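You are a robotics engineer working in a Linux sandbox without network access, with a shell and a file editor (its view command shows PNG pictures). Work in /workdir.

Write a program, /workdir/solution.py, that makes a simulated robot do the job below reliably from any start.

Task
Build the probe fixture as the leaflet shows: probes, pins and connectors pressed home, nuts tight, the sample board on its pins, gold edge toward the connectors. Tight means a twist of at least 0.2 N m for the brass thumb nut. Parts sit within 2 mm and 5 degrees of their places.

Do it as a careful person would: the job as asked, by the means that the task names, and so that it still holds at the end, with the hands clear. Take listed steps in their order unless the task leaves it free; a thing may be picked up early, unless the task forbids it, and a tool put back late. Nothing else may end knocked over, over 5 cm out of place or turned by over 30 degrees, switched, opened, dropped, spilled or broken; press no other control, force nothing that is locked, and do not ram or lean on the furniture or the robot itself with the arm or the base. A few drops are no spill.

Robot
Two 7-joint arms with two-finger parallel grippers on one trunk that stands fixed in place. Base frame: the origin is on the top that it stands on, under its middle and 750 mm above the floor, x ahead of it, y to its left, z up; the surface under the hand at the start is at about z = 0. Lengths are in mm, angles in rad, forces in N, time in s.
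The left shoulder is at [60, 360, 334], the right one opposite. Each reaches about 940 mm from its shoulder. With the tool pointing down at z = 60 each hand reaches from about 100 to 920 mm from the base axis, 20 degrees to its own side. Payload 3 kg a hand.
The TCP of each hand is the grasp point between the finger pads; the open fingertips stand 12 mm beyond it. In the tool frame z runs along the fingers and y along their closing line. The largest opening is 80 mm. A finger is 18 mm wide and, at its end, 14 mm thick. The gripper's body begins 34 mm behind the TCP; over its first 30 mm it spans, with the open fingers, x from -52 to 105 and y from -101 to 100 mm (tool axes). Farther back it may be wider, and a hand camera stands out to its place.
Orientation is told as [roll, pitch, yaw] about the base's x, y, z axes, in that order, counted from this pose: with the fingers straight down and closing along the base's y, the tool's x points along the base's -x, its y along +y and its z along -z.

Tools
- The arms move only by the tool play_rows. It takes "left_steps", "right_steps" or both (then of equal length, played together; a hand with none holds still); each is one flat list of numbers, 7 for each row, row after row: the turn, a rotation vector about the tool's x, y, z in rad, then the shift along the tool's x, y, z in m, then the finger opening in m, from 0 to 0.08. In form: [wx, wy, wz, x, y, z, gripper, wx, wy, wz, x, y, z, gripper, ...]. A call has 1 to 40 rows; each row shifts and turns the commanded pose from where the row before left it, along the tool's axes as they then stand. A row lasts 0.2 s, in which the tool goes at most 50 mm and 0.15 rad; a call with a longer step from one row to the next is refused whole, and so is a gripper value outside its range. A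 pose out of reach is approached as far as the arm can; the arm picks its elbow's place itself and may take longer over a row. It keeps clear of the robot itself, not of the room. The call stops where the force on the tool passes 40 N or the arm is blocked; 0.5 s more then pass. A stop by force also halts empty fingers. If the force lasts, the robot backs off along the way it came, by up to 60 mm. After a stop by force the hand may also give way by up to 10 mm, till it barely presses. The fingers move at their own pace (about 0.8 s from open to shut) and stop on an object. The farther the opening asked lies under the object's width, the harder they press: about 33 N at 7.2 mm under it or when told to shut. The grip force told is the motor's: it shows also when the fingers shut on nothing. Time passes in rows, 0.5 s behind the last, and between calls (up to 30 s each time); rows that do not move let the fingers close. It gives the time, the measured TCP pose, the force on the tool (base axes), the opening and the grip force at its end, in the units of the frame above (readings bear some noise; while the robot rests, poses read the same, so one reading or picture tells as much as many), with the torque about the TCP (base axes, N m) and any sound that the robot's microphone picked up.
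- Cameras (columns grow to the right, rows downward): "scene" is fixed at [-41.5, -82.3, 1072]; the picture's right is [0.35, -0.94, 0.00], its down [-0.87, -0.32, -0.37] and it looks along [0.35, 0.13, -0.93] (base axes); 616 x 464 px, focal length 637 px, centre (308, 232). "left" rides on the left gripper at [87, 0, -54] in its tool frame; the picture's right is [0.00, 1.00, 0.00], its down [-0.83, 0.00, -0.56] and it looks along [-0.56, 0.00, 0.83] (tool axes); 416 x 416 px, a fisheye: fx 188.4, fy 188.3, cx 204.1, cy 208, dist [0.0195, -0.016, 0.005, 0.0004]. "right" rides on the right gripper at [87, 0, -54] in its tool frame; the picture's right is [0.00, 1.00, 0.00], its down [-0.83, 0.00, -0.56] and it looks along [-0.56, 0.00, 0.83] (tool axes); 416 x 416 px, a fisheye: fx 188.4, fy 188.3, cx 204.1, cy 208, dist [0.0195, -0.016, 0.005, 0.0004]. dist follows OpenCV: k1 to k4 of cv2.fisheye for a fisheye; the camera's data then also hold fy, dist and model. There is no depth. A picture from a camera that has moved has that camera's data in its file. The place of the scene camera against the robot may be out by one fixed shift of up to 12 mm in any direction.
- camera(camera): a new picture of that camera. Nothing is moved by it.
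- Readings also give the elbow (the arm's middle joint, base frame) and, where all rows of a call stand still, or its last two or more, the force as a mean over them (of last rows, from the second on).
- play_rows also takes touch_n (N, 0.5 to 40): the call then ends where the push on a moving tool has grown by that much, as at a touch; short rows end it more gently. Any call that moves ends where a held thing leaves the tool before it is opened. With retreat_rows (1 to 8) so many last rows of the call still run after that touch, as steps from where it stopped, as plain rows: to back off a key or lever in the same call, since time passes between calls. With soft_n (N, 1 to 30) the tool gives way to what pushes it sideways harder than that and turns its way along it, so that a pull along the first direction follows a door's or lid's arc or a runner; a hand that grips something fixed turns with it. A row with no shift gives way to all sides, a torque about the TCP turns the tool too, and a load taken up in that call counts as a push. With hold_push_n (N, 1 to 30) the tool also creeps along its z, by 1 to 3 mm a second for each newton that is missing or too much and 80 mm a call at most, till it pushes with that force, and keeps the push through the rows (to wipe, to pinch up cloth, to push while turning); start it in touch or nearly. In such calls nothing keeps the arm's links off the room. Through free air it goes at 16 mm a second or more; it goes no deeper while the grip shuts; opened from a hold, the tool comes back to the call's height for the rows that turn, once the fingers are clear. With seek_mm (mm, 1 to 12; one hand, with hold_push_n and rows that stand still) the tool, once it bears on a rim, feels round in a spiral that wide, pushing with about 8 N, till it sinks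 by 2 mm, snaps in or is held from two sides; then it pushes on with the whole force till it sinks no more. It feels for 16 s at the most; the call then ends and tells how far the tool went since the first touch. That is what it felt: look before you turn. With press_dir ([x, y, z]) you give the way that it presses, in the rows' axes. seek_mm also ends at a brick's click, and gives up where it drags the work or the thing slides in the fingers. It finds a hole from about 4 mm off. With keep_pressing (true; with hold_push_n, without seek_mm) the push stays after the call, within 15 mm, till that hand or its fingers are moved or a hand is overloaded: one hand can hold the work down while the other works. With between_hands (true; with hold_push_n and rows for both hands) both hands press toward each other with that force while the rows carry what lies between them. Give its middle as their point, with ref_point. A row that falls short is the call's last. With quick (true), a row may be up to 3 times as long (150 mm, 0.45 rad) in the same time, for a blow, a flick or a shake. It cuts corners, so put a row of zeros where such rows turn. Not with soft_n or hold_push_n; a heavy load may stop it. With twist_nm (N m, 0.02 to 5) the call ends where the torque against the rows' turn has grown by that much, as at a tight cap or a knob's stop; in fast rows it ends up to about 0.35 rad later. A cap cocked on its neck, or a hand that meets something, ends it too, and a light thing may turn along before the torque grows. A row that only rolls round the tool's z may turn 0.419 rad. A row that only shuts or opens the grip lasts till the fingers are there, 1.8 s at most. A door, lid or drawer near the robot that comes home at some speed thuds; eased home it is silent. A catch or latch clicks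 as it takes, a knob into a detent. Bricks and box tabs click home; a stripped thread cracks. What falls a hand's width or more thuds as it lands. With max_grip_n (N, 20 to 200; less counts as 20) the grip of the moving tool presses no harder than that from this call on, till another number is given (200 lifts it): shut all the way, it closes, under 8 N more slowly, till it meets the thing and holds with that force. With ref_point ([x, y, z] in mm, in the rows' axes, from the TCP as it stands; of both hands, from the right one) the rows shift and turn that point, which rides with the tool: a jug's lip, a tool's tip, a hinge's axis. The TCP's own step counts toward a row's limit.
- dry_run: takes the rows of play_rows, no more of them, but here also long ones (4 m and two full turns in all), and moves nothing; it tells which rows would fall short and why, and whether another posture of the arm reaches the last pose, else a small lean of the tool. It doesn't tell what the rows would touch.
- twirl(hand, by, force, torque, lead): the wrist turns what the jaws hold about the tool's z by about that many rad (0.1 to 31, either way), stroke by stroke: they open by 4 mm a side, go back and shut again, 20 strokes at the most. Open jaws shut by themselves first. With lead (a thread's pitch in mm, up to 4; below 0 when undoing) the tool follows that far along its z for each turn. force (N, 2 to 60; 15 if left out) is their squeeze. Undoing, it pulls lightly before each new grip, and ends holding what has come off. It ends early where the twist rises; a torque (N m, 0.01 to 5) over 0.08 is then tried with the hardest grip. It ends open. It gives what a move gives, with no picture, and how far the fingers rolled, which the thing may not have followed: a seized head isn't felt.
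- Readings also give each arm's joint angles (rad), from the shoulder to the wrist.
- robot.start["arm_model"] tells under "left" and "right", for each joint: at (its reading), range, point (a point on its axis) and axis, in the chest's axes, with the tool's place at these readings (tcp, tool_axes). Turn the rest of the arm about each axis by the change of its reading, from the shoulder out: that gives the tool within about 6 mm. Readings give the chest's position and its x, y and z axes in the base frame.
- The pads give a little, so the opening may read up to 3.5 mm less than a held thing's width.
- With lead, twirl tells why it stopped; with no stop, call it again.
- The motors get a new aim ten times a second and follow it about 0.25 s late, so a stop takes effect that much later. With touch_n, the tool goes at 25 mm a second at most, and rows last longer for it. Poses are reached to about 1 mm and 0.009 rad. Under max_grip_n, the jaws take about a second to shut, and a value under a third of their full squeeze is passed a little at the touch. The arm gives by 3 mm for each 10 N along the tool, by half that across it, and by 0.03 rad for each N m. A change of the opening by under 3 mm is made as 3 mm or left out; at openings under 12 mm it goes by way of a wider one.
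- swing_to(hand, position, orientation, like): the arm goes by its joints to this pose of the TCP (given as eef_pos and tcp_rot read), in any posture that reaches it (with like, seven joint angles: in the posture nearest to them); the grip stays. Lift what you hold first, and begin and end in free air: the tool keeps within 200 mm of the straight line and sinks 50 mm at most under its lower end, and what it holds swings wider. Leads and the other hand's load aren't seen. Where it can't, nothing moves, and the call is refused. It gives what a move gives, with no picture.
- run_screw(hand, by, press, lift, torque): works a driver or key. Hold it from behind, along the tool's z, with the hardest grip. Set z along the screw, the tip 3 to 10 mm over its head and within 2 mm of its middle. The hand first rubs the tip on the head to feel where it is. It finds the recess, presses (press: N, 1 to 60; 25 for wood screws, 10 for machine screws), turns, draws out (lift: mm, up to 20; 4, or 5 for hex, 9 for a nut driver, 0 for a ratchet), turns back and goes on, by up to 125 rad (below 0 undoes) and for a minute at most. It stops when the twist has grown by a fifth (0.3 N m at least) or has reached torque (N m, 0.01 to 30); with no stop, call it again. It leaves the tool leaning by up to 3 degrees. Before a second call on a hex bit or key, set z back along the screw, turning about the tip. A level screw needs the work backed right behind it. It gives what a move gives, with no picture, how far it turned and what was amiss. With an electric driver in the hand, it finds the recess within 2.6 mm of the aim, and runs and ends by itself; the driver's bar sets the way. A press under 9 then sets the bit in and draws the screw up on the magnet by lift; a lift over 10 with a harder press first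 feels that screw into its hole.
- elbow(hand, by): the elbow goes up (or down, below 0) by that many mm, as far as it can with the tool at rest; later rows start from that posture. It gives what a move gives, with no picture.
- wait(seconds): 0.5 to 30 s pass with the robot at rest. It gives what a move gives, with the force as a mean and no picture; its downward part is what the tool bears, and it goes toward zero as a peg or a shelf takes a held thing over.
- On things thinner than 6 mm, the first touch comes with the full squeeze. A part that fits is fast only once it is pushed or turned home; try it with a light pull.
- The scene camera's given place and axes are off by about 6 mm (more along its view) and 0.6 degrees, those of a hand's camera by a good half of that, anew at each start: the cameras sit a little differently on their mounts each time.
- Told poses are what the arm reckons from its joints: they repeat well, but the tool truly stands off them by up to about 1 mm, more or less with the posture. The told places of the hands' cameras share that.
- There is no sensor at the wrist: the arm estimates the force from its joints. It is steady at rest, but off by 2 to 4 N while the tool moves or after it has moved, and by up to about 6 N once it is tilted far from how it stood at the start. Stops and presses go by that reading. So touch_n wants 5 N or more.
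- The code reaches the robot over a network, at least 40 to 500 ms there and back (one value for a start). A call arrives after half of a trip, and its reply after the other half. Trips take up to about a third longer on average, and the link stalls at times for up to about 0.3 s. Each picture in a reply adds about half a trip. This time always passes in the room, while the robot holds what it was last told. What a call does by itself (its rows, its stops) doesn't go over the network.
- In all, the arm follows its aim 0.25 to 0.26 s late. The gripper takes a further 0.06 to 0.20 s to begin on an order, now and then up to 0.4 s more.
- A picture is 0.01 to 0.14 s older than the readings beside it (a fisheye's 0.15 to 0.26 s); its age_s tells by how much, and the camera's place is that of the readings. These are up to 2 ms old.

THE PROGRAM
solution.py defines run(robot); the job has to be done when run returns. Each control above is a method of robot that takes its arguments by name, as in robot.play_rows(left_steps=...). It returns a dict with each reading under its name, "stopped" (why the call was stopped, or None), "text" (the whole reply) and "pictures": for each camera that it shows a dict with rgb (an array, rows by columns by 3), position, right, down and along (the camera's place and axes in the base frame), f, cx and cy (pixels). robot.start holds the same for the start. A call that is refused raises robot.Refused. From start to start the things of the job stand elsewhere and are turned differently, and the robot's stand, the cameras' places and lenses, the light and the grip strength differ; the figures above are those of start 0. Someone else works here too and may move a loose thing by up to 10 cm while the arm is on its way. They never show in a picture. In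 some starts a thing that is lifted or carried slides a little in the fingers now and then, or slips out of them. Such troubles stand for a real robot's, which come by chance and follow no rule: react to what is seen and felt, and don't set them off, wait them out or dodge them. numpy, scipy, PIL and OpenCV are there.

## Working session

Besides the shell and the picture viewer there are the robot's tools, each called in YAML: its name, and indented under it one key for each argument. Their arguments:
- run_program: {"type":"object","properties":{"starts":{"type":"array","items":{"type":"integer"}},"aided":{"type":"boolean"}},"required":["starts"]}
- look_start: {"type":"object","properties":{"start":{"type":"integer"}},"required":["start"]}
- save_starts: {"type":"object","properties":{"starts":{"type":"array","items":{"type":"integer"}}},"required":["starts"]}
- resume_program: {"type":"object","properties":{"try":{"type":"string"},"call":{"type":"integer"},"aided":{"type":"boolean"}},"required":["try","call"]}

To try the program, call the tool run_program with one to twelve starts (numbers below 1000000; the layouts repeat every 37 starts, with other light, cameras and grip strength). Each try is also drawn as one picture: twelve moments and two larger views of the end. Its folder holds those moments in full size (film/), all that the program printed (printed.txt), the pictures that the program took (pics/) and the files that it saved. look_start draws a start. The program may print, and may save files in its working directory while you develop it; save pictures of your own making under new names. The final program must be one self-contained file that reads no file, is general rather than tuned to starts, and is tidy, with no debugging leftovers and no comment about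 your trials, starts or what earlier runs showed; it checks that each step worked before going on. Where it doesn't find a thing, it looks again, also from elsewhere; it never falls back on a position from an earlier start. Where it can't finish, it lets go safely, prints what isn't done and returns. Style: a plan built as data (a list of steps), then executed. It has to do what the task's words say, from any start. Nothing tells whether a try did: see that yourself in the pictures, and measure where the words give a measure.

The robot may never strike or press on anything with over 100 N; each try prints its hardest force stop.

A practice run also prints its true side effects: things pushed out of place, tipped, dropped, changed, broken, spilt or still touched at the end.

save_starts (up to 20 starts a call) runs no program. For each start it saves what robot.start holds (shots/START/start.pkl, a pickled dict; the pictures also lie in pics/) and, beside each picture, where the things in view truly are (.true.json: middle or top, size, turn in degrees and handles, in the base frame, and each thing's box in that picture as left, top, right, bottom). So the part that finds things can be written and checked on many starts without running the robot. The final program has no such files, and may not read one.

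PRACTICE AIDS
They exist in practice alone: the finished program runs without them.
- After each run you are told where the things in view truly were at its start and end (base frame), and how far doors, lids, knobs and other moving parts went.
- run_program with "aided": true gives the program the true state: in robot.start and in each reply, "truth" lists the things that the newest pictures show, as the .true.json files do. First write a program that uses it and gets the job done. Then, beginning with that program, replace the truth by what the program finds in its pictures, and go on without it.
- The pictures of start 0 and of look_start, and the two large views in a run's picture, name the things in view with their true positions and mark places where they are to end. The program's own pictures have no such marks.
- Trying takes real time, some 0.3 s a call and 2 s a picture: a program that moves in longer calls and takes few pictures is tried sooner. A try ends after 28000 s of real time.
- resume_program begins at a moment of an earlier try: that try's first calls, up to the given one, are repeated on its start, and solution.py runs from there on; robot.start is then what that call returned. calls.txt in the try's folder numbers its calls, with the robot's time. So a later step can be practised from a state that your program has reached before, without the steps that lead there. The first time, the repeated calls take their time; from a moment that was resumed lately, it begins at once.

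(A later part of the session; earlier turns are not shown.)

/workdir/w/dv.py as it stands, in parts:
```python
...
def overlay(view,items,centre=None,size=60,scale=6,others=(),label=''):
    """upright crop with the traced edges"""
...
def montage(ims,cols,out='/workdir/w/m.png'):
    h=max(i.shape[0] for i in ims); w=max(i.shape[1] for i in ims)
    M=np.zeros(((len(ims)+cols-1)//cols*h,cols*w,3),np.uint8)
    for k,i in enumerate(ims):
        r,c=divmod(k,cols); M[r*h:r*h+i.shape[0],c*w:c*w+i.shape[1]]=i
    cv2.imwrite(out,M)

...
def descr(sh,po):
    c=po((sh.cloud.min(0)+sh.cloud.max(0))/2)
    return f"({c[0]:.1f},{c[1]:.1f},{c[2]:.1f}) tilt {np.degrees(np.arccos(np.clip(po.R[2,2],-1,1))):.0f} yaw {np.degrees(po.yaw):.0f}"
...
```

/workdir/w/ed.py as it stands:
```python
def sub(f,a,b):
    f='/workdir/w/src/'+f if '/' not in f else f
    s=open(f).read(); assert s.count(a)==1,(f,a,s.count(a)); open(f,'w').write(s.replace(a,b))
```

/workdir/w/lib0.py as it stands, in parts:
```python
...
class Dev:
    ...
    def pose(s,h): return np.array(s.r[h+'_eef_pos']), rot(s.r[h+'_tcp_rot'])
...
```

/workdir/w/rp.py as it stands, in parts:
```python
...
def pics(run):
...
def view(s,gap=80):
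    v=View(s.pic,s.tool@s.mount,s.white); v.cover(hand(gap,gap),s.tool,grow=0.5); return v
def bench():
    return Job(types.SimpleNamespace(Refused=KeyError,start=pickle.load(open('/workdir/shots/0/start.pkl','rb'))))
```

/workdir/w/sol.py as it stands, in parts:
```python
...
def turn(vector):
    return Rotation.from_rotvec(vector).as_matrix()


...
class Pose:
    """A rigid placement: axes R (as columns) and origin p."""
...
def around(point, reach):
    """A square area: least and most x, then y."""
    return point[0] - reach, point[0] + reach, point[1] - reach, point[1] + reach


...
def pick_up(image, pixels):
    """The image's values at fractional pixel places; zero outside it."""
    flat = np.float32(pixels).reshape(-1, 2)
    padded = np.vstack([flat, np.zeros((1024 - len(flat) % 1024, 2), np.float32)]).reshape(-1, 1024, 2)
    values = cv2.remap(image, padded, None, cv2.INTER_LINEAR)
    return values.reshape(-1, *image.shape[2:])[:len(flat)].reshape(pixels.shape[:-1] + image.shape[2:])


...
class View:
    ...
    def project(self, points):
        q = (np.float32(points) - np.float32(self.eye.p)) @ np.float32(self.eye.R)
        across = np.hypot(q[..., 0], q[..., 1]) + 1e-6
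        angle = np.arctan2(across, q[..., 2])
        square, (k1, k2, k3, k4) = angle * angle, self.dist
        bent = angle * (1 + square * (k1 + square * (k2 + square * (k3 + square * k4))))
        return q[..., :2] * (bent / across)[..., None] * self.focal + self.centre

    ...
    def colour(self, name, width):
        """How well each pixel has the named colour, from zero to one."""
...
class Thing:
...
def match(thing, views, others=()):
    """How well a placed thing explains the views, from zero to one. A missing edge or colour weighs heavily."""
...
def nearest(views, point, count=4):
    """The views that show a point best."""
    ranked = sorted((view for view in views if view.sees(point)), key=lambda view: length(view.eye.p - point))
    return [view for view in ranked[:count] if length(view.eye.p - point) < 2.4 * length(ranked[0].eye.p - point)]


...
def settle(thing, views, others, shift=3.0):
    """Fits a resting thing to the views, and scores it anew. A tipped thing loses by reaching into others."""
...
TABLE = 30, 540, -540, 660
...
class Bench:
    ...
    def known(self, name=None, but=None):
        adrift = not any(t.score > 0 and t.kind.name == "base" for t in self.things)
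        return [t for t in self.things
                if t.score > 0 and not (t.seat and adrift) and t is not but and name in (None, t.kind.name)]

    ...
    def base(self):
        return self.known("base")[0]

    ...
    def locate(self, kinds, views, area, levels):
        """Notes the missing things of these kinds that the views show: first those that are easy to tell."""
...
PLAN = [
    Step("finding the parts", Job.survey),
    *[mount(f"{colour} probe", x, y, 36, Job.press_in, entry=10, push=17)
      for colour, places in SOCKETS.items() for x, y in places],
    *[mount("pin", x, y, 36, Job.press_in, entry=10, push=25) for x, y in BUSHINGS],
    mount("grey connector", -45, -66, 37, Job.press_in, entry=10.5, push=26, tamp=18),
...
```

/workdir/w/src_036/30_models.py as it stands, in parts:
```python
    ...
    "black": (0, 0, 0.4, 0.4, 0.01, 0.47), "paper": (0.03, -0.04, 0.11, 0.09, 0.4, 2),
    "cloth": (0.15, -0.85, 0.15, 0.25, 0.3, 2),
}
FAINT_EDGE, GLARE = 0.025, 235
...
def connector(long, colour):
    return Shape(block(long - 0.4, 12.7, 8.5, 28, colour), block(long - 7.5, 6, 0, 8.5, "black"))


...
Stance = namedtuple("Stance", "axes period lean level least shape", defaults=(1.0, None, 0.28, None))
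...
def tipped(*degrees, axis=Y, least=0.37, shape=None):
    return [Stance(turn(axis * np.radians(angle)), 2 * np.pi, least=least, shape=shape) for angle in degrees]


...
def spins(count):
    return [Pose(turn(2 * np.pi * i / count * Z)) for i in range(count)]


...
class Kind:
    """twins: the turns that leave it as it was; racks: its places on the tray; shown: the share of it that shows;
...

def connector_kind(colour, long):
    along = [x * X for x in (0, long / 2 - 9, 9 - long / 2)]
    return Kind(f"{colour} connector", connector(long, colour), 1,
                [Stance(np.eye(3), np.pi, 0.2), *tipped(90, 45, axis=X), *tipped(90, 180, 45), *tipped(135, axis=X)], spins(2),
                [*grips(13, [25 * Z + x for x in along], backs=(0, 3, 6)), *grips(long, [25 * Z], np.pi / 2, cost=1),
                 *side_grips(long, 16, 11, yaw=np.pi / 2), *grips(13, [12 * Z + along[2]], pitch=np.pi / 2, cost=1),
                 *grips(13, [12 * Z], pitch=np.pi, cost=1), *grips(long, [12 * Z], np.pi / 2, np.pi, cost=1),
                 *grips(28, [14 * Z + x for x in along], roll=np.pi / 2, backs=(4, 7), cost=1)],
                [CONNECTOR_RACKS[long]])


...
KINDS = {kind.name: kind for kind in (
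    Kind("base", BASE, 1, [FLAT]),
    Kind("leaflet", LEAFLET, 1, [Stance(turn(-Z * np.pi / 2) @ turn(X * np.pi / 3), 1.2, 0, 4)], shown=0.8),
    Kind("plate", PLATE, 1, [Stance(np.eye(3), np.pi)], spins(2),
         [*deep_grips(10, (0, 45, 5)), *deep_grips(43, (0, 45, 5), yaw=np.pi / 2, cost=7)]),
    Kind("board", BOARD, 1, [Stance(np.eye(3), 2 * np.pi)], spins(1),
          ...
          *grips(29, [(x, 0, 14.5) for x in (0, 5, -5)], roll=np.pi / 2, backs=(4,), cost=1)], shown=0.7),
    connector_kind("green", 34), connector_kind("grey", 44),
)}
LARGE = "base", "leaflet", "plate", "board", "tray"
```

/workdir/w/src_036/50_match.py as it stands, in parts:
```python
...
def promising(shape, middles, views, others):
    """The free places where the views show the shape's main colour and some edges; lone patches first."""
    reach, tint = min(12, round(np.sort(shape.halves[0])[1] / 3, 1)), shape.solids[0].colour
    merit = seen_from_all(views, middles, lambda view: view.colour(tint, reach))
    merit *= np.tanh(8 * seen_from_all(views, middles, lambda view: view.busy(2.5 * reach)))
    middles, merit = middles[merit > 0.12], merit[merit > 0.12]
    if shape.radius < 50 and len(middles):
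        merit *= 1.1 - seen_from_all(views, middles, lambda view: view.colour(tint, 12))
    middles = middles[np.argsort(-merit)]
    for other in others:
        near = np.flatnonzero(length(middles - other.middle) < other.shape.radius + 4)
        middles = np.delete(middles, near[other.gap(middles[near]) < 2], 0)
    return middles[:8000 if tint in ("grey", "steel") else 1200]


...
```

```bash
cd /workdir/w; cat src/85_job.py src/90_plan.py
```

```text
# ---------------------------------------------------------------- the skills

THREAD_PITCH, STROKE = 1.5, 3.2
TURNING_GRIPS = [Grip(Pose(tool_axes(0, lean), 15.5 * Z), 25, 4 * abs(lean)) for lean in (0, 0.13, -0.13, 0.26, -0.26)]


def likeliest(misses):
    """Where a narrow hole most likely lies, across and along the fingers' closing line, after these misses."""
    grid = np.dstack(np.meshgrid(*[np.linspace(-3, 3, 61)] * 2))
    chance = np.exp(-1.3 * length(grid / (0.9, 0.55)))
    for miss in misses:
        chance *= 1 - 0.92 * np.exp(-(length(grid - miss) / 0.7) ** 4)
    return grid.reshape(-1, 2)[blur(chance, 4).argmax()]


class Job(Bench):
    """What the robot does with the parts. Each skill checks its result and raises Mishap if it is amiss."""

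    def creep(self, arm, target, step=10):
        """Goes on to the target till something is touched twice. Tells whether it got about there."""
        for _ in range(2):
            if not arm.go(target, step=step, touch_n=6)[0] or length(arm.pose.p - target.p) < 2:
                return True
        return length(arm.pose.p - target.p) < 4

    def grasp(self, arm, thing, grip, play, giver=None):
        """Checks the thing's place from close by, goes in and shuts the fingers on it."""
        tool = thing.pose @ grip.pose
        back = -55 * tool.R[:, 2]
        arm.opening = grip.width + play
        self.travel(arm, tool + back, [tool], alone=not giver)
        view, others = arm.look(), self.known(but=thing)
        if giver:
            others = [Thing(hand(round(giver.gap), round(giver.gap)), giver.pose)]
        doubt = [0.01, 0.01, 0.01, 1.5, 1.5, 1.5] if giver else [0.01, 0.01, 0.1, 3, 3, 0.5]
        pose = fit(thing.shape, thing.pose, [view], doubt, others)
        if giver or match(replace(thing, pose=pose), [view], others) > 0.45 * min(thing.score, 0.5):
            thing.pose = pose
        elif thing not in self.trusted:
            thing.score = 0
            raise Mishap(f"the {thing.kind.name} doesn't seem to be where it was")
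        target = thing.pose @ grip.pose
        reached = self.creep(arm, target + back * 0.6) and self.creep(arm, target)
        if reached:
            arm.shut()
        if not reached or not (2 if grip.cost is None else grip.width - 3.5) < arm.gap < grip.width + 2.5:
            arm.shunned.append(tool)
            arm.open(grip.width + play)
            arm.go(arm.aim + back * min(1, length(arm.pose.p - (tool + back).p) / 55), step=15)
            thing.score *= bool(giver)
            raise Mishap(f"the fingers didn't get hold of the {thing.kind.name}")
        off = target.inverse()(arm.pose.p) * [1, 0, 1]
        arm.held, arm.grip = thing, grip._replace(pose=grip.pose @ Pose(p=off), width=min(grip.width, round(arm.gap) + 2))

    def lift(self, arm):
        """Raises the part just grasped. One beside an arm's column is drawn away first, lest it catch there."""
        cloud, away = arm.held.pose(arm.held.shape.cloud), 0
        for one in self.arms:
            near = length((cloud - one.shoulder)[:, :2]).min()
            away = away + unit((arm.held.middle - one.shoulder) * [1, 1, 0]) * max(0, 125 - near)
        arm.play([arm.aim + 9 * Z, arm.aim + 12 * Z + away, arm.aim + 30 * Z + away], step=10)

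    def check_hold(self, arm, view):
        """Fits the held part to a new view, since it may have slid or turned between the pads. Tells whether it could."""
        thing, tool, tried = arm.held, arm.pose, []
        views, fingers = [view.bare], [Thing(hand(arm.grip.width + 1, arm.grip.width + 1), tool)]
        for slide, swing in product((0, 3, 6, 9, -3, -6), [0] if thing.kind.round else (0, 0.12, -0.12, 0.25, -0.25)):
            moved = bool(slide or swing)
            doubt = [0, 0, 0, 0.2, 0.3] if thing.kind.round else [2e-4 * thing.shape.radius, 0.03, 0.01, 1, 0.4]
            pose = thing.pose.turned(swing * tool.R[:, 1], tool.p) + -slide * Z
            for _ in range(1 + (thing.kind.name in LARGE)):
                pose = fit(thing.shape, pose, views, [*doubt, 0.3 + moved], fingers, tool.R, tool.p)
            tried.append((match(replace(thing, pose=pose), views, fingers) - 0.06 * bool(slide) - 0.4 * abs(swing), pose))
        score, pose = max(tried, key=lambda trial: trial[0])
        if score > 0.15:
            thing.pose, arm.grip = pose, arm.grip._replace(pose=pose.inverse() @ tool)
        return score > 0.15

    def release(self, arm):
        arm.open(max(arm.gap + 7, 18))
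        arm.go(arm.aim + 50 * Z, step=20)

    def hand_over(self, way):
        giver, taker, thing = way.pick.arm, way.place.arm, way.thing
        self.travel(giver, way.tool)
        self.check_hold(giver, giver.look())
        thing.pose = thing.pose @ way.twin
        giver.grip = giver.grip._replace(pose=way.twin.inverse() @ giver.grip.pose)
        self.grasp(taker, thing, way.place.grip, 10, giver)
        giver.open(giver.gap + 7)
        giver.go(giver.aim + -70 * giver.aim.R[:, 2], step=15)
        return taker

    def set_down(self, arm):
        """Lays the held part on a free spot of the table."""
        thing, grip, options = arm.held, arm.grip, []
        taken = np.vstack([self.bulky, *[other.pose(other.shape.cloud[::4]) for other in self.known(but=thing)]])
        spots = np.array(list(product(spread(130, 440, 25), spread(-420, 520, 25))))
        room = np.array([length(taken[:, :2] - spot).min() for spot in spots]) - thing.shape.radius
        trunk = length(spots[:, None] - np.vstack([one.columns for one in self.arms])).min(1) - thing.shape.radius
        merit = (np.minimum(room, 70) + 0.25 * np.minimum(trunk, 240) - 0.04 * length(spots - arm.pose.p[:2])
                 - 0.1 * np.abs(spots[:, 1]))
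        levels = [Pose(), Pose(thing.pose.R), Pose(turn(-tilt_of(-arm.pose.R[:, 2])) @ thing.pose.R)]
        level = min(levels, key=lambda pose: pose(thing.shape.middle)[2] - thing.shape.lowest(pose)
                    + tilt_cost(pose @ grip.pose) / 2)
        for i in best_apart(merit - merit.min(), spots, 60, 6):
            poses = [Pose(spin.R @ level.R, [*spots[i], 0] - spin.R @ level.R @ thing.shape.middle) for spin in spins(12)]
            poses = [pose + -min(pose(thing.shape.cloud)[:, 2].min(), hand(20, 20).lowest(pose @ grip.pose) - 1) * Z
                     for pose in poses]
            for hold in holds([arm], grip, poses, self.surroundings(poses[0].p, thing), (7,)):
                options.append((hold.cost - 0.2 * merit[i], hold.pose @ grip.pose))
        for _, tool in sorted(options, key=lambda option: option[0]):
            if self.try_travel(arm, tool + 50 * Z, [tool]):
                self.creep(arm, tool + -2 * Z, step=3)
                self.release(arm)
                thing.score = 0
                return
        raise Unfinished(f"there is no free spot for the {thing.kind.name}")

    def choose(self, things, seat):
        """The cheapest way to bring one of the things to the seat. Easy ways are sought first."""
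        at_seat = self.surroundings(seat.p + 20 * Z)
        for bound in (3, 6, 11, 20, 2 * TOO_HARD):
            way = Way(bound, None, None)
            for thing in things:
                other = best_way(self.arms, thing, seat, self.surroundings(thing.middle, thing), at_seat, way.cost)
                way = other if other.thing else way
            if way.thing:
                return way
        self.forget_failures()
        things[0].score = 0
        raise Mishap(f"the fingers find no room around the {things[0].kind.name}")

    def fetch(self, step):
        """Takes a part of the step's kind in a grip that suits its seat. Tells which arm has it, if one has."""
        seat = self.base.pose @ step.seat
        if all(thing.seat for thing in self.known(step.part)):
            self.hunt(KINDS[step.part], (self.known("tray") + [self.base])[0].middle)
        loose = [thing for thing in self.known(step.part) if not thing.seat]
        in_the_way = [thing for thing in loose
                      if (abs(self.base.pose.inverse()(thing.middle)) < BASE.halves[0] * [1, 1, 9]).all()]
        way = self.choose(in_the_way or loose, seat)
        arm, way.thing.pose = way.pick.arm, way.pick.pose
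        self.grasp(arm, way.thing, way.pick.grip, way.pick.play)
        self.lift(arm)
        if not way.place:
            self.set_down(arm)
            raise Mishap(f"the {step.part} was laid where it can be gripped better")
        return self.hand_over(way) if way.tool else arm

    def touch_down(self, arm, step, home):
        """Lifts the held part clear and lowers it toward home till it touches. Tells how high it stays."""
        top = home + (step.entry + 3) * Z
        arm.play([arm.aim + max(0, top.p[2] - arm.aim.p[2]) * Z, top, top], step=8)
        arm.go(home + (step.rest - 1.5) * Z, step=step.pace, touch_n=6)
        return arm.pose.p[2] - home.p[2]

    def peck(self, arm, step, home):
        """Touches down around home till the part sinks in deeper than on the rim. Tells whether it did."""
        across = unit(np.cross(home.R[:, 1], Z))
        axes, misses, heights = np.array([across, np.cross(Z, across)]), [], [step.entry + 0.7]
        for last in np.arange(10) == 9:
            shift = misses[np.argmin(heights[1:])] if last else likeliest(misses)
            heights.append(self.touch_down(arm, step, home + shift @ axes))
            if heights[-1] < np.median(heights[:-1]) - (0.7 if last else 1.2):
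                return True
            misses.append(axes @ (arm.pose.p - home.p))
        return False

    def press_in(self, arm, step, home, width):
        """Finds the hole and presses the part into it. Tells whether it was heard to snap home.

        A push that is stopped backs off and may draw the part out again, so it is repeated while the hand stays high.
        """
        if not self.peck(arm, step, home):
            return False
        entered, snapped = arm.pose, False
        for _ in range(3):
            heard = arm.shove(step.push, arm.pose.p[2] - home.p[2])
            snapped = snapped or "snap" in heard or "snap" in arm.seek(step.push, width)
            arm.go(entered + (arm.pose.p - entered.p)[2] * Z, strict=False)
            if not snapped or arm.pose.p[2] - home.p[2] < 1.3:
                break
        return snapped

    def slip_on(self, arm, step, home, width):
        """Lowers the part over its studs or pins, feeling for them if it stops high. Tells whether it went down."""
        slack = min(5, step.entry / 3)
        if self.touch_down(arm, step, home) > slack / 2:
            arm.seek(step.push, width)
        return arm.pose.p[2] - home.p[2] < slack and length((arm.pose.p - home.p)[:2]) < width + 2

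    def catch_thread(self, arm, step, home, _):
        """Sets the nut on its stud and gives it a first turn. Tells whether it then withstands a light pull."""
        if not self.peck(arm, step, home):
            return False
        self.stroke(arm, self.free_turn(arm, arm.held.pose, arm.grip), strict=False)
        return arm.go(arm.aim + 5 * Z, step=1, touch_n=6)[0]

    def insert(self, arm, step):
        """Brings the held part over its seat and puts it on. Tells whether it went home."""
        thing, seat = arm.held, self.base.pose @ step.seat
        twins = [seat @ twin for twin in thing.kind.twins]
        if step.rest:
            twins = sorted(twins, key=lambda pose: -self.free_turn(arm, pose, arm.grip))[:6]
        options = holds([arm], arm.grip, twins, self.surroundings(seat.p + 20 * Z), (7,))
        if not options or not thing.kind.goes_on_in(arm.grip):
            return False
        seat = self.base.pose.inverse() @ options[0].pose

        def over(height):
            return self.base.pose @ (seat + height * Z) @ arm.grip.pose

        def hidden(tool, field=np.pi):
            """The share of the base that lies behind the part, or more than this angle off the camera's axis."""
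            points = (tool.inverse() @ self.base.pose)(BASE.core)
            behind = np.isfinite(thing.shape.entries(arm.grip.pose(MOUNT.p), arm.grip.pose(points))).any(1)
            return (behind | (unit(points - MOUNT.p) @ MOUNT.R[:, 2] < np.cos(field))).mean()

        def align():
            """Finds the part and the base anew. Tells whether the part still hangs as it should."""
            view = arm.look()
            sound = self.check_hold(arm, view) or thing.kind.name not in LARGE
            if sound and hidden(arm.pose) < 0.6:
                self.check_base(view)
            return sound

        high = CARRY - over(0).p[2]
        lookouts = [(over(high) + aside * self.base.pose.R[:, 1], abs(aside) / 50) for aside in (0, 90, -90, 130, -130)]
        lookout, _ = min(lookouts, key=lambda option: option[1] + arm.strain(option[0]) + 10 * hidden(option[0], 1.05))
        self.travel(arm, lookout, [over(high), over(0)])
        if not align():
            return False
        if length(over(high).p - arm.aim.p) > 15:
            arm.go(over(high))
        for width in (3, 4, 6):
            arm.go(over(step.entry + 9), step=20)
            if align() and step.seating(self, arm, step, over(0), width):
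                thing.seat = seat + step.rest * Z
                self.move_base(self.base.pose)
                return True
            arm.go(arm.aim + max(0, (over(step.entry + 5).p - arm.aim.p)[2]) * Z, step=8)
        return False

    def as_seen(self, thing, views):
        """A part that should be on its seat, as the views show it there or a little higher."""
        self.check_base(views[-1], thing)
        others = self.known(but=thing)
        seen = [replace(thing, pose=fit(thing.shape, thing.pose + rise * Z, views, [0.01, 0.01, 0.02, 0.5, 0.5, 2], others))
                for rise in (0, 3.5, 7)]
        return max((replace(one, score=match(one, views, others)) for one in seen), key=lambda one: one.score)

    def check_level(self, arm, thing):
        """Checks in a picture, and in doubt in two more, that the part lies right down on its seat."""
        views = [arm.look()]
        for doubts in range(3):
            views += self.look_at(thing.middle, views) if doubts else []
            seen = self.as_seen(thing, views)
            if seen.score > 0.2 and length(seen.middle - thing.middle) < 2:
                return
        thing.pose, thing.score, thing.seat = seen.pose, seen.score * (seen.score > SURE), None
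        raise Mishap(f"the {thing.kind.name} doesn't sit on its seat")

    def tamp(self, arm, thing, force):
        """Presses on the middle of a part's top with the shut fingers, which levels it if it went in cocked."""
        above, opening, tips = arm.aim, arm.opening, hand(0, 0).cloud @ arm.aim.R.T
        top = thing.middle + thing.shape.halves[0][2] * Z
        tool = Pose(above.R, top - tips[tips[:, 2] < tips[:, 2].min() + 0.8].mean(0))
        arm.shut()
        arm.go(tool + 10 * Z, step=20)
        if arm.go(tool + -3 * Z, step=2, touch_n=6)[0]:
            arm.shove(force, max(0, arm.pose.p[2] - tool.p[2]))
        arm.go(above, step=20)
        arm.open(opening)

    def leave(self, arm, step):
        """Lets go of a seated part and checks that it stays.

        A small one that is hard to see or seems to stand high is felt for, and a push fit is pressed once more.
        """
        thing, tool, width = arm.held, arm.aim, arm.gap
        self.release(arm)
        if step.tamp:
            self.tamp(arm, thing, step.tamp)
        if thing.kind.name in LARGE:
            return self.check_level(arm, thing)
        seen, pressed = self.as_seen(thing, [arm.look()]), step.seating is Job.press_in
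        if seen.score < 0.2 or (pressed and seen.middle[2] > thing.middle[2] + 2):
            self.creep(arm, tool)
            arm.shut()
            if abs(arm.gap - width) > 2.5:
                thing.score, thing.seat = 0, None
            elif pressed:
                arm.shove(step.push, 2)
                arm.go(tool + (arm.pose.p - tool.p)[2] * Z, strict=False)
            self.release(arm)
            if not thing.seat:
                raise Mishap(f"the {thing.kind.name} didn't stay on its seat")

    def mount(self, step):
        """Puts a part of the step's kind on its seat, unless one is there. Tells which it is."""
        for thing in self.known(step.part):
            place = self.base.pose.inverse() @ thing.pose
            if step.rest and not thing.seat and not any(arm.held for arm in self.arms) and place.R[2, 2] > 0.98:
                if length((place.p - step.seat.p)[:2]) < 3:
                    thing.seat = step.seat + max(0, place.p[2] - step.seat.p[2]) * Z
            if thing.seat and length((thing.seat.p - step.seat.p)[:2]) < 1:
                return thing
        arm = next((arm for arm in self.arms if arm.held), None) or self.fetch(step)
        thing = arm.held
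        if not self.insert(arm, step):
            self.set_down(arm)
            self.base.score = 0
            raise Mishap(f"the {step.part} didn't go home")
        self.leave(arm, step)
        return thing

    def free_turn(self, arm, pose, grip):
        """How far the arm can turn a nut clockwise from this pose on, in this grip."""
        leaflets = Surroundings(pose.p, self.known("leaflet"), self.bulky)
        for angle in np.arange(0, STROKE + 0.1, 0.2):
            tool = pose.turned(-angle * Z, pose.p) @ grip.pose
            if arm.strain(tool) + leaflets.cramp(hand(25, 35), tool) > 3:
                return max(0, angle - 0.2)
        return STROKE

    def stroke(self, arm, angle, lead=THREAD_PITCH, pace=ROLL - 0.005, **options):
        """Turns the tool clockwise about the nut, sinking with the thread. Tells whether the twist stopped it."""
        start, axis = arm.aim, (arm.aim @ arm.grip.pose.inverse()).p
        turns = np.linspace(0, angle, int(abs(angle) / pace) + 2)[1:]
        poses = [start.turned(-a * Z, axis) + -a * lead / (2 * np.pi) * Z for a in turns]
        return arm.play([*poses, poses[-1]], **options)[0]

    def screw_on(self, step):
        """Puts a nut on its stud and runs it down, stroke by stroke, till the twist shows that it is tight."""
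        nut, options = self.mount(step), []
        for arm, spin, grip in product(self.arms, nut.kind.twins, TURNING_GRIPS):
            tool = Pose(spin.R, nut.pose.p) @ grip.pose
            angle = self.free_turn(arm, Pose(spin.R, nut.pose.p), grip)
            twist = arm.bearing(tool)[2] - angle / 2
            cost = grip.cost + abs(twist) / 3 - angle + length(arm.aim.p - tool.p) / 1000
            if angle > 0.3:
                options.append((cost, arm, grip, tool.R, angle))
        if not options:
            self.forget_failures()
            raise Mishap("the hand finds no room to turn the nut")
        _, arm, grip, R, angle = min(options, key=lambda option: option[0])

        def start():
            return Pose(R, nut.pose(grip.pose.p))

        def take_hold():
            """Opens the fingers, turns them back and shuts them anew. Tells whether the nut is between them."""
            arm.opening = 35
            back = np.linspace(arm.bearing(start())[1] - arm.bearing(arm.aim)[1], 0, 9)
            arm.play([arm.aim, *[start().turned(-a * Z, nut.pose.p) for a in back[:: 1 if back[0] > 0.4 else 8]], start()])
            arm.shut()
            return abs(arm.gap - grip.width) < 2.5

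        arm.opening = 35
        self.travel(arm, start() + 30 * Z, [start()])
        self.check_base(arm.look())
        arm.grip, stops, turned, down, tight = grip, 0, 0, False, False
        reached = self.creep(arm, start())
        while reached and turned < 55 and take_hold():
            if stops >= (3 if down else 5):
                self.stroke(arm, 0.6, 0, pace=0.1, strict=False)
                tight = True
                break
            if stops or turned > 42:
                stopped = self.stroke(arm, 0.6, 0, pace=0.1, twist_nm=0.23)
            else:
                stopped = self.stroke(arm, angle, THREAD_PITCH * (not down), twist_nm=0.3)
            done = max(0.3, arm.bearing(start())[1] - arm.bearing(arm.pose)[1])
            stops, turned = (stops + 1) * stopped, turned + done
            nut.seat = Pose(p=np.maximum(step.seat.p, nut.seat.p - done * THREAD_PITCH / (2 * np.pi) * Z))
            down = nut.seat.p[2] == step.seat.p[2]
            self.move_base(self.base.pose)
        self.release(arm)
        if tight:
            nut.seat = step.seat
            self.move_base(self.base.pose)
        if not (tight and down):
            self.check_level(arm, nut)
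        if not tight:
            raise Mishap("the nut doesn't get tight")

    def do(self, step):
        """Does a step. After a Mishap it finds what is lost and tries again, every third time from the arms' rest."""
        for attempt in range(1, 19):
            try:
                for arm in self.arms * (attempt % 3 == 0):
                    self.park(arm)
                self.find_lost()
                return step.skill(self, step) if step.part else step.skill(self)
            except (Mishap, self.refused) as mishap:
                print(f"{step.name}: {mishap}.")
        raise Unfinished("it failed again and again")

    def clear_away(self):
        """Lays down whatever is still held and takes both hands away, in up to three attempts."""
        for arm in self.arms * 3:
            try:
                if arm.held:
                    self.set_down(arm)
                self.park(arm)
            except (Mishap, Unfinished, self.refused) as trouble:
                print(f"While clearing away: {trouble}.")


# ---------------------------------------------------------------- the plan

# seat: where the part's foot ends, in the base's frame; seating: how it is brought there from above;
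# entry: how far above the seat it first meets the fixture; push: the force to seat it (N);
# tamp: the force with which it is then pressed level; rest: how high it stays till it is turned;
# pace: the length of a row while it feels its way down.
Step = namedtuple("Step", "name skill part seat seating entry push tamp rest pace", defaults=(None, None, None, 0, 0, 0, 0, 2))


def mount(part, x, y, level, seating, skill=Job.mount, **how):
    return Step(f"the {part} at ({x}, {y})", skill, part, Pose(p=(x, y, level)), seating, **how)


PLAN = [
    Step("finding the parts", Job.survey),
    *[mount(f"{colour} probe", x, y, 36, Job.press_in, entry=10, push=17)
      for colour, places in SOCKETS.items() for x, y in places],
    *[mount("pin", x, y, 36, Job.press_in, entry=10, push=25) for x, y in BUSHINGS],
    mount("grey connector", -45, -66, 37, Job.press_in, entry=10.5, push=26, tamp=18),
    mount("green connector", 45, -66, 37, Job.press_in, entry=10.5, push=26, tamp=18),
    *[mount("spacer", x, y, 35, Job.slip_on, entry=44, push=8, pace=4) for x, y in STUDS],
    mount("plate", 0, 20, 64, Job.slip_on, entry=30, push=10, pace=4),
    *[mount("nut", x, y, 69, Job.catch_thread, Job.screw_on, entry=10, rest=8, pace=1) for x, y in STUDS],
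    mount("board", 0, 20, 83, Job.slip_on, entry=11, push=6),
]


def run(robot):
    job, left = Job(robot), list(PLAN)
    try:
        while left:
            job.do(left[0])
            left.pop(0)
    except Unfinished as reason:
        print(f"Stopped, because {reason}. Not done: {'; '.join(step.name for step in left)}.")
    job.clear_away()
    if not left:
        print("The fixture is built.")
```

```bash
cd /workdir/w; cat rp.py t91.py t85.py t50.py; cat ../runs/036_start130/printed.txt; ls ../runs | tail -50
```

```text
"""replay helpers for final runs (pics/ only)"""
from dv import *
import json,os,types
def pics(run):
    out=[]
    for f in sorted(glob.glob(f'/workdir/runs/{run}/pics/*.png'),key=lambda f:int(os.path.basename(f).split('_')[0])):
        n,side=os.path.basename(f)[:-4].split('_')
        if n=='000' or side=='scene': continue
        p=json.load(open(f[:-4]+'.json')); p['rgb']=cv2.imread(f)[:,:,::-1].copy()
        eye=Pose(Rotation.from_matrix(np.array([p['right'],p['down'],p['along']]).T).as_matrix(),p['position'])
        out.append(types.SimpleNamespace(n=int(n),side=side,pic=p,eye=eye))
    S={}
    st=pickle.load(open('/workdir/shots/0/start.pkl','rb'))
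    for side in('right','left'):
        own=[s for s in out if s.side==side]
        p=json.load(open(f'/workdir/runs/{run}/pics/000_{side}.json')); R0=np.array([p['right'],p['down'],p['along']]).T
        told=Pose(Rotation.from_matrix(tool_axes(0).T@R0).as_matrix(),MOUNT.p)
        mount,white=calibrate([s.pic for s in own[:6 if side=='right' else 5]])
        for s in own: s.tool=s.eye@told.inverse(); s.mount=mount; s.white=white
    return out
def view(s,gap=80):
    v=View(s.pic,s.tool@s.mount,s.white); v.cover(hand(gap,gap),s.tool,grow=0.5); return v
def bench():
    return Job(types.SimpleNamespace(Refused=KeyError,start=pickle.load(open('/workdir/shots/0/start.pkl','rb'))))
from rp import *
P=pics('036_start130'); V={s.n:view(s) for s in P if s.n>=330 or s.n<60}
b=bench(); first=[V[n] for n in V if n<60][:11]
b.look_closer=lambda t,v:print('closer',t.kind.name,t.score)
b.locate([KINDS['base'],KINDS['tray']],first,TABLE,[17]); print([(t.kind.name,round(t.score,2),t.pose.p.round(1)) for t in b.things])
for st in PLAN[1:9]:
    k=KINDS[st.part]; b.things.append(Thing(k.shape,b.base.pose@st.seat,k,k.stances[0],1,st.seat))
pickle.dump((b.base.pose.R,b.base.pose.p),open('b130.pkl','wb'))
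k=KINDS['grey connector']; views=[V[n] for n in V if n>=330]
for yaw in (138,-42):
  for R,z in ((turn(np.pi*Y),63),):
    t=Thing(k.shape,Pose(turn(np.radians(yaw)*Z)@R,(318,262,z)),k,k.stances[4])
    for vs in (views[:2],views[:8],views):
        near=nearest(vs,t.middle); u=settle(replace(t),near,b.known()); print(len(vs),[n for n in V if V[n] in near],'%.2f'%u.score,descr(u.shape,u.pose))
ims=[overlay(v,[(u.shape,u.pose)],u.middle,40,5,b.known()) for v in near]; montage(ims,4)
for v in near:
    px=v.project(u.pose(k.shape.spots[k.shape.tints=='grey'])); c=pick_up(v.rgb,px); print(np.median(c,0),v.white,np.log((np.median(c,0)+10)/(v.white+10)).round(2),pick_up(v.colour('grey',0),px).mean(),'%.2f'%match(u,[v],b.known()))
from t56 import *
def restore(run,k):
    S=pickle.load(open(f'/workdir/runs/{run}/states/{k}.pkl','rb')); job=Job(fake()); U=lambda p:None if p is None else Pose(*p)
    job.things=[Thing(LEAFLET_STAND if n=='leaflet' else KINDS[n].shape,U(p),KINDS[n],s and Stance(*s),sc,U(se)) for n,p,s,sc,se in S['things']]; job.bulky=S['bulky']
    return job
if __name__=='__main__':
  job=restore('033_start31',19); nut=[t for t in job.known('nut') if not t.seat][0]; seat=job.base.pose@PLAN[19].seat
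  F=turn(np.pi*Y)
  for po in (Pose(F,(303,-179,22.4)),Pose(F,(141,62,15.4)),Pose(F,(430,-100,22.4)),Pose(p=(55,74,0)),Pose(p=(60,0,0)),Pose(p=(40,-150,0)),Pose(F,(55,74,15.4)),Pose(turn(np.pi/2*Y),(200,-180,12.4))):
    nut.pose=po; nut.score=.6; t0=time.process_time()
    try:
        way=job.choose([nut],seat); print(descr(NUT,po),f'{way.cost:.1f} {time.process_time()-t0:.1f}s','|',hd(way.pick),'|',hd(way.place) if way.place else 'RELAY','H' if way.tool else '')
    except Mishap: print(descr(NUT,po),'NONE')
  ls=sorted(int(d.split('/')[-1]) for d in glob.glob('/workdir/shots/*') if d.split('/')[-1].isdigit()); print(ls)
  for n in ls:
    if n>36: continue
    job,_=tworld(n)
    if not job.known('base'): print(n,'no base'); continue
    out=[]
    for step in PLAN[16:20]:
        p=(job.base.pose@step.seat).p+8*Z
        out.append(max(job.free_turn(arm,Pose(s.R,p),g) for arm in job.arms for g in TURNING_GRIPS for s in spins(12)))
    if min(out)<3: print(n,np.round(out,1),job.base.pose.p.round())
"""t50.py run: replay the small-part survey offline"""
from dv import *
import resource,time,types,re,os
run=sys.argv[1]; log=open(f'/workdir/runs/{run}/log.txt').read().split('== STEP')[1]
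# shots before the first small note
head=log.split('NOTE red probe')[0] if 'NOTE red probe' in log else log
n=max(int(k) for k in re.findall(r'shot (\d+)',head))+1
S=[load(run,k) for k in range(n)]; last=pickle.load(open(f'/workdir/runs/{run}/shots/{n-1}.pkl','rb'))
views=[]
for k in range(n):
    s=pickle.load(open(f'/workdir/runs/{run}/shots/{k}.pkl','rb')); d=last['state']['arms'][s['side']=='left']; tool=Pose(*s['pose'])
    v=View(s['pic'],tool@Pose(*d['mount']),d['white']); v.cover(hand(s['gap'],s['gap']),tool,grow=0.5); views.append(v)
T={}
for s in S:
    for t in s.truth or []: T[(t['name'],tuple(t['centre']))]=t
b=Bench.__new__(Bench); b.things=[t for t in S[-1].things if t.kind.name in LARGE]; b.arms=Job(types.SimpleNamespace(Refused=KeyError,start=pickle.load(open('/workdir/shots/0/start.pkl','rb')))).arms
b.bulky=find_bulky(views[:11],(90,620,-700,800))
def show(t,tag):
    c=t.pose((t.shape.cloud.min(0)+t.shape.cloud.max(0))/2); U=[u for u in T.values() if NAMES.get(u['name'],u['name'])==t.kind.name]
    u=min(U,key=lambda u:length(c-u['centre'])) if U else None; off=length(c-u['centre']) if u else -1
    if tag or off>3 or t.score<0.36 or '-v' in sys.argv: print('  ',tag,t.kind.name,'%.2f'%t.score,descr(t.shape,t.pose),'off %.0f'%off,u and (u['tilt'],u['yaw']))
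b.look_closer=lambda t,v:show(t,'CLOSER')
t0=time.process_time(); tray=b.known('tray')[0]
b.locate([k for k in KINDS.values() if k.name not in LARGE],views,np.clip(around(tray.middle,260),(70,70,-700,-700),(540,540,700,700)),[5])
for t in b.things:
    if t.kind.name not in LARGE: show(t,'')
for u in T.values():
    nm=NAMES.get(u['name'],u['name'])
    if nm in KINDS and nm not in LARGE and not any(length(t.middle-u['centre'])<12 for t in b.known(nm)): print('   MISSED',u['name'],u['centre'],u['tilt'],u['yaw'])
print(run,n,'views cpu %.0f'%(time.process_time()-t0),'mem',resource.getrusage(resource.RUSAGE_SELF).ru_maxrss//1024,'missing',{k.name:b.missing(k) for k in KINDS.values() if b.missing(k)})
the grey connector at (-45, -66): the grey connector slipped out of the fingers.
Stopped, because the grey connector wasn't found. Not done: the grey connector at (-45, -66); the green connector at (45, -66); the spacer at (-86, -18); the spacer at (86, 58); the spacer at (86, -18); the spacer at (-86, 58); the plate at (0, 20); the nut at (-86, -18); the nut at (86, 58); the nut at (86, -18); the nut at (-86, 58); the board at (0, 20).
027_start2
027_start23
027_start26
027_start40
027_start5
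027_start8
028_start17
029_start17
030_start23
031_start23
031_start37
031_start38
031_start41
031_start44
031_start48
031_start50
031_start51
032_start15
032_start16
032_start18
032_start19
032_start21
032_start22
032_start25
032_start27
033_start28
033_start29
033_start30
033_start31
033_start32
033_start33
033_start34
033_start35
034_start30
034_start31
034_start35
034_start49
034_start54
034_start57
034_start61
034_start73
035_start57
036_start100
036_start105
036_start110
036_start115
036_start120
036_start125
036_start130
036_start135
```

```bash
cd /workdir/w; cat > e.py <<'EOF'
from ed import sub
sub('30_models.py', '''    "cloth": (0.15, -0.85, 0.15, 0.25, 0.3, 2),
''', '''    "slate": (-0.02, 0.0, 0.12, 0.13, 0.17, 0.95), "cloth": (0.15, -0.85, 0.15, 0.25, 0.3, 2),
''')
sub('30_models.py', '''def connector_kind(colour, long):
    along = [x * X for x in (0, long / 2 - 9, 9 - long / 2)]
    return Kind(f"{colour} connector", connector(long, colour), 1,
                [Stance(np.eye(3), np.pi, 0.2), *tipped(90, 45, axis=X), *tipped(90, 180, 45), *tipped(135, axis=X)], spins(2),
''', '''def connector_kind(colour, long, in_shade):
    along, shaded = [x * X for x in (0, long / 2 - 9, 9 - long / 2)], connector(long, in_shade)
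    return Kind(f"{colour} connector", connector(long, colour), 1,
                [Stance(np.eye(3), np.pi, 0.2), *tipped(90, 45, axis=X, shape=shaded), *tipped(90, 180, 45, shape=shaded),
                 *tipped(135, axis=X, shape=shaded)], spins(2),
''')
sub('30_models.py', '''connector_kind("green", 34), connector_kind("grey", 44),''', '''connector_kind("green", 34, "green"), connector_kind("grey", 44, "slate"),''')
sub('50_match.py', '''8000 if tint in ("grey", "steel") else 1200''', '''8000 if tint in ("grey", "slate", "steel") else 1200''')
EOF
python3 e.py; python3 build.py; cat > t92.py <<'EOF'
from rp import *
import time
P=pics('036_start130'); V={s.n:view(s) for s in P if s.n>=330 or s.n<60}
print([n for n in V if n>=330])
b=bench(); first=[V[n] for n in V if n<60][:11]
b.look_closer=lambda t,v:print('closer',t.kind.name,'%.2f'%t.score,descr(t.shape,t.pose))
b.locate([KINDS[n] for n in LARGE],first,TABLE,[17]); print([(t.kind.name,round(t.score,2),t.pose.p.round(1)) for t in b.things])
for st in PLAN[1:9]:
    k=KINDS[st.part]; b.things.append(Thing(k.shape,b.base.pose@st.seat,k,k.stances[0],1,st.seat))
k=KINDS['grey connector']; views=[V[n] for n in V if n>=330]
keep=list(b.things)
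for n,reach in ((2,50),(6,170),(12,330),(len(views),1200)):
    t0=time.process_time(); b.things=list(keep)
    place=views[0].eye.p; place=np.array([float(a) for a in sys.argv[1:3]])
    area = np.clip(around(place, reach), np.repeat(TABLE[::2], 2), np.repeat(TABLE[1::2], 2))
    b.locate([k],views[:n],area,(4,37))
    print(n,[(round(t.score,2),descr(t.shape,t.pose)) for t in b.known(k.name)],'%.0fs'%(time.process_time()-t0))
EOF
sed -n 320,345p ../runs/036_start130/calls.txt | cut -c1-200; OMP_NUM_THREADS=1 timeout 500 python3 t92.py 300 250
```

```text
320 602.7 s play_rows
321 602.8 s dry_run
322 606.6 s play_rows
323 606.8 s camera
324 607.1 s dry_run
325 610.7 s play_rows
326 610.8 s dry_run
327 611.0 s dry_run
328 611.1 s dry_run
329 611.2 s dry_run
330 611.3 s dry_run
331 611.4 s dry_run
332 611.6 s dry_run
333 611.7 s dry_run
334 611.9 s dry_run
335 612.0 s dry_run
336 612.2 s dry_run
337 612.3 s dry_run
338 618.0 s play_rows
339 623.6 s play_rows
340 623.8 s camera
341 624.1 s dry_run
342 631.3 s play_rows
343 631.4 s camera
344 631.8 s dry_run
345 635.2 s play_rows
[330, 333, 336, 344, 349, 354, 360, 365, 383, 386, 389, 392, 395, 399, 404, 407, 410, 413, 416, 419, 425, 428, 431, 434, 437]
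[('base', np.float64(0.55), array([316.1, 214. ,  -0.4])), ('leaflet', np.float64(0.68), array([497.4, 235.2,   5.3])), ('plate', np.float64(0.66), array([276.9, 558. ,  18.3])), ('board', np.float64(0.55), array([318.8, 398.1,  18.9])), ('tray', np.float64(0.46), array([335.5, -35.4,  -0. ]))]
2 [(np.float64(0.44), '(319.1,261.2,49.7) tilt 180 yaw -43')] 9s
closer grey connector 0.40 (319.4,261.7,49.6) tilt 179 yaw -41
6 [] 55s
closer grey connector 0.40 (245.9,501.1,16.0) tilt 45 yaw -4
12 [] 57s
25 [] 96s
```

```bash
cd /workdir/w; cat > t93.py <<'EOF'
from rp import *
import time
P=pics('036_start130'); V={s.n:view(s) for s in P if s.n>=330 or s.n<60}
b=bench(); first=[V[n] for n in V if n<60][:11]
b.look_closer=lambda t,v:None
b.locate([KINDS[n] for n in LARGE],first,TABLE,[17])
for st in PLAN[1:9]:
    k=KINDS[st.part]; b.things.append(Thing(k.shape,b.base.pose@st.seat,k,k.stances[0],1,st.seat))
k=KINDS['grey connector']; views=[V[n] for n in V if n>=330]
st=k.stances[4]
t=Thing(st.shape,Pose(turn(np.radians(137)*Z)@turn(np.pi*Y),(319,261.5,68)),k,st)
t.pose=t.pose+(np.array([319.1,261.2,49.7])-t.middle)
ims=[]
for vs in (views[:2],views[:6],views[:12],views):
    near=nearest(vs,t.middle); u=settle(replace(t),near,b.known()); print(len(vs),[n for n in V if V[n] in near],'%.2f'%u.score,descr(u.shape,u.pose))
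for v in near:
    px=v.project(u.pose(k.shape.spots[k.shape.tints=='grey'])); c=pick_up(v.rgb,px); print(np.median(c,0),v.white,np.log((np.median(c,0)+10)/(v.white+10)).round(2),pick_up(v.colour('slate',0),px).mean(),'%.2f'%match(u,[v],b.known()))
ims=[overlay(v,[(u.shape,u.pose)],u.middle,40,5,b.known()) for v in near]+[overlay(v,[],u.middle,40,5,b.known()) for v in near]; montage(ims,4)
EOF
OMP_NUM_THREADS=1 timeout 500 python3 t93.py
```

```text
2 [330, 333] 0.27 (319.8,262.2,50.5) tilt 169 yaw -43
6 [330, 333, 336, 354] 0.27 (319.0,261.1,51.4) tilt 177 yaw -44
12 [330, 333, 336, 354] 0.27 (319.0,261.1,51.4) tilt 177 yaw -44
25 [330, 333, 336, 434] 0.38 (319.1,261.6,50.2) tilt 179 yaw -42
[40.80957  42.26172  42.831055] [205.87769 206.3182  207.7035 ] [-1.45 -1.42 -1.42] 0.5584146 0.30
[53.524414 56.703125 56.88037 ] [205.87769 206.3182  207.7035 ] [-1.22 -1.18 -1.18] 0.6769276 0.35
[43.777344 47.625    49.385254] [205.87769 206.3182  207.7035 ] [-1.39 -1.32 -1.3 ] 0.7960802 0.47
[82.07324 86.72266 90.58789] [215.95178 217.42342 218.55914] [-0.9  -0.85 -0.82] 0.9245693 0.38
```

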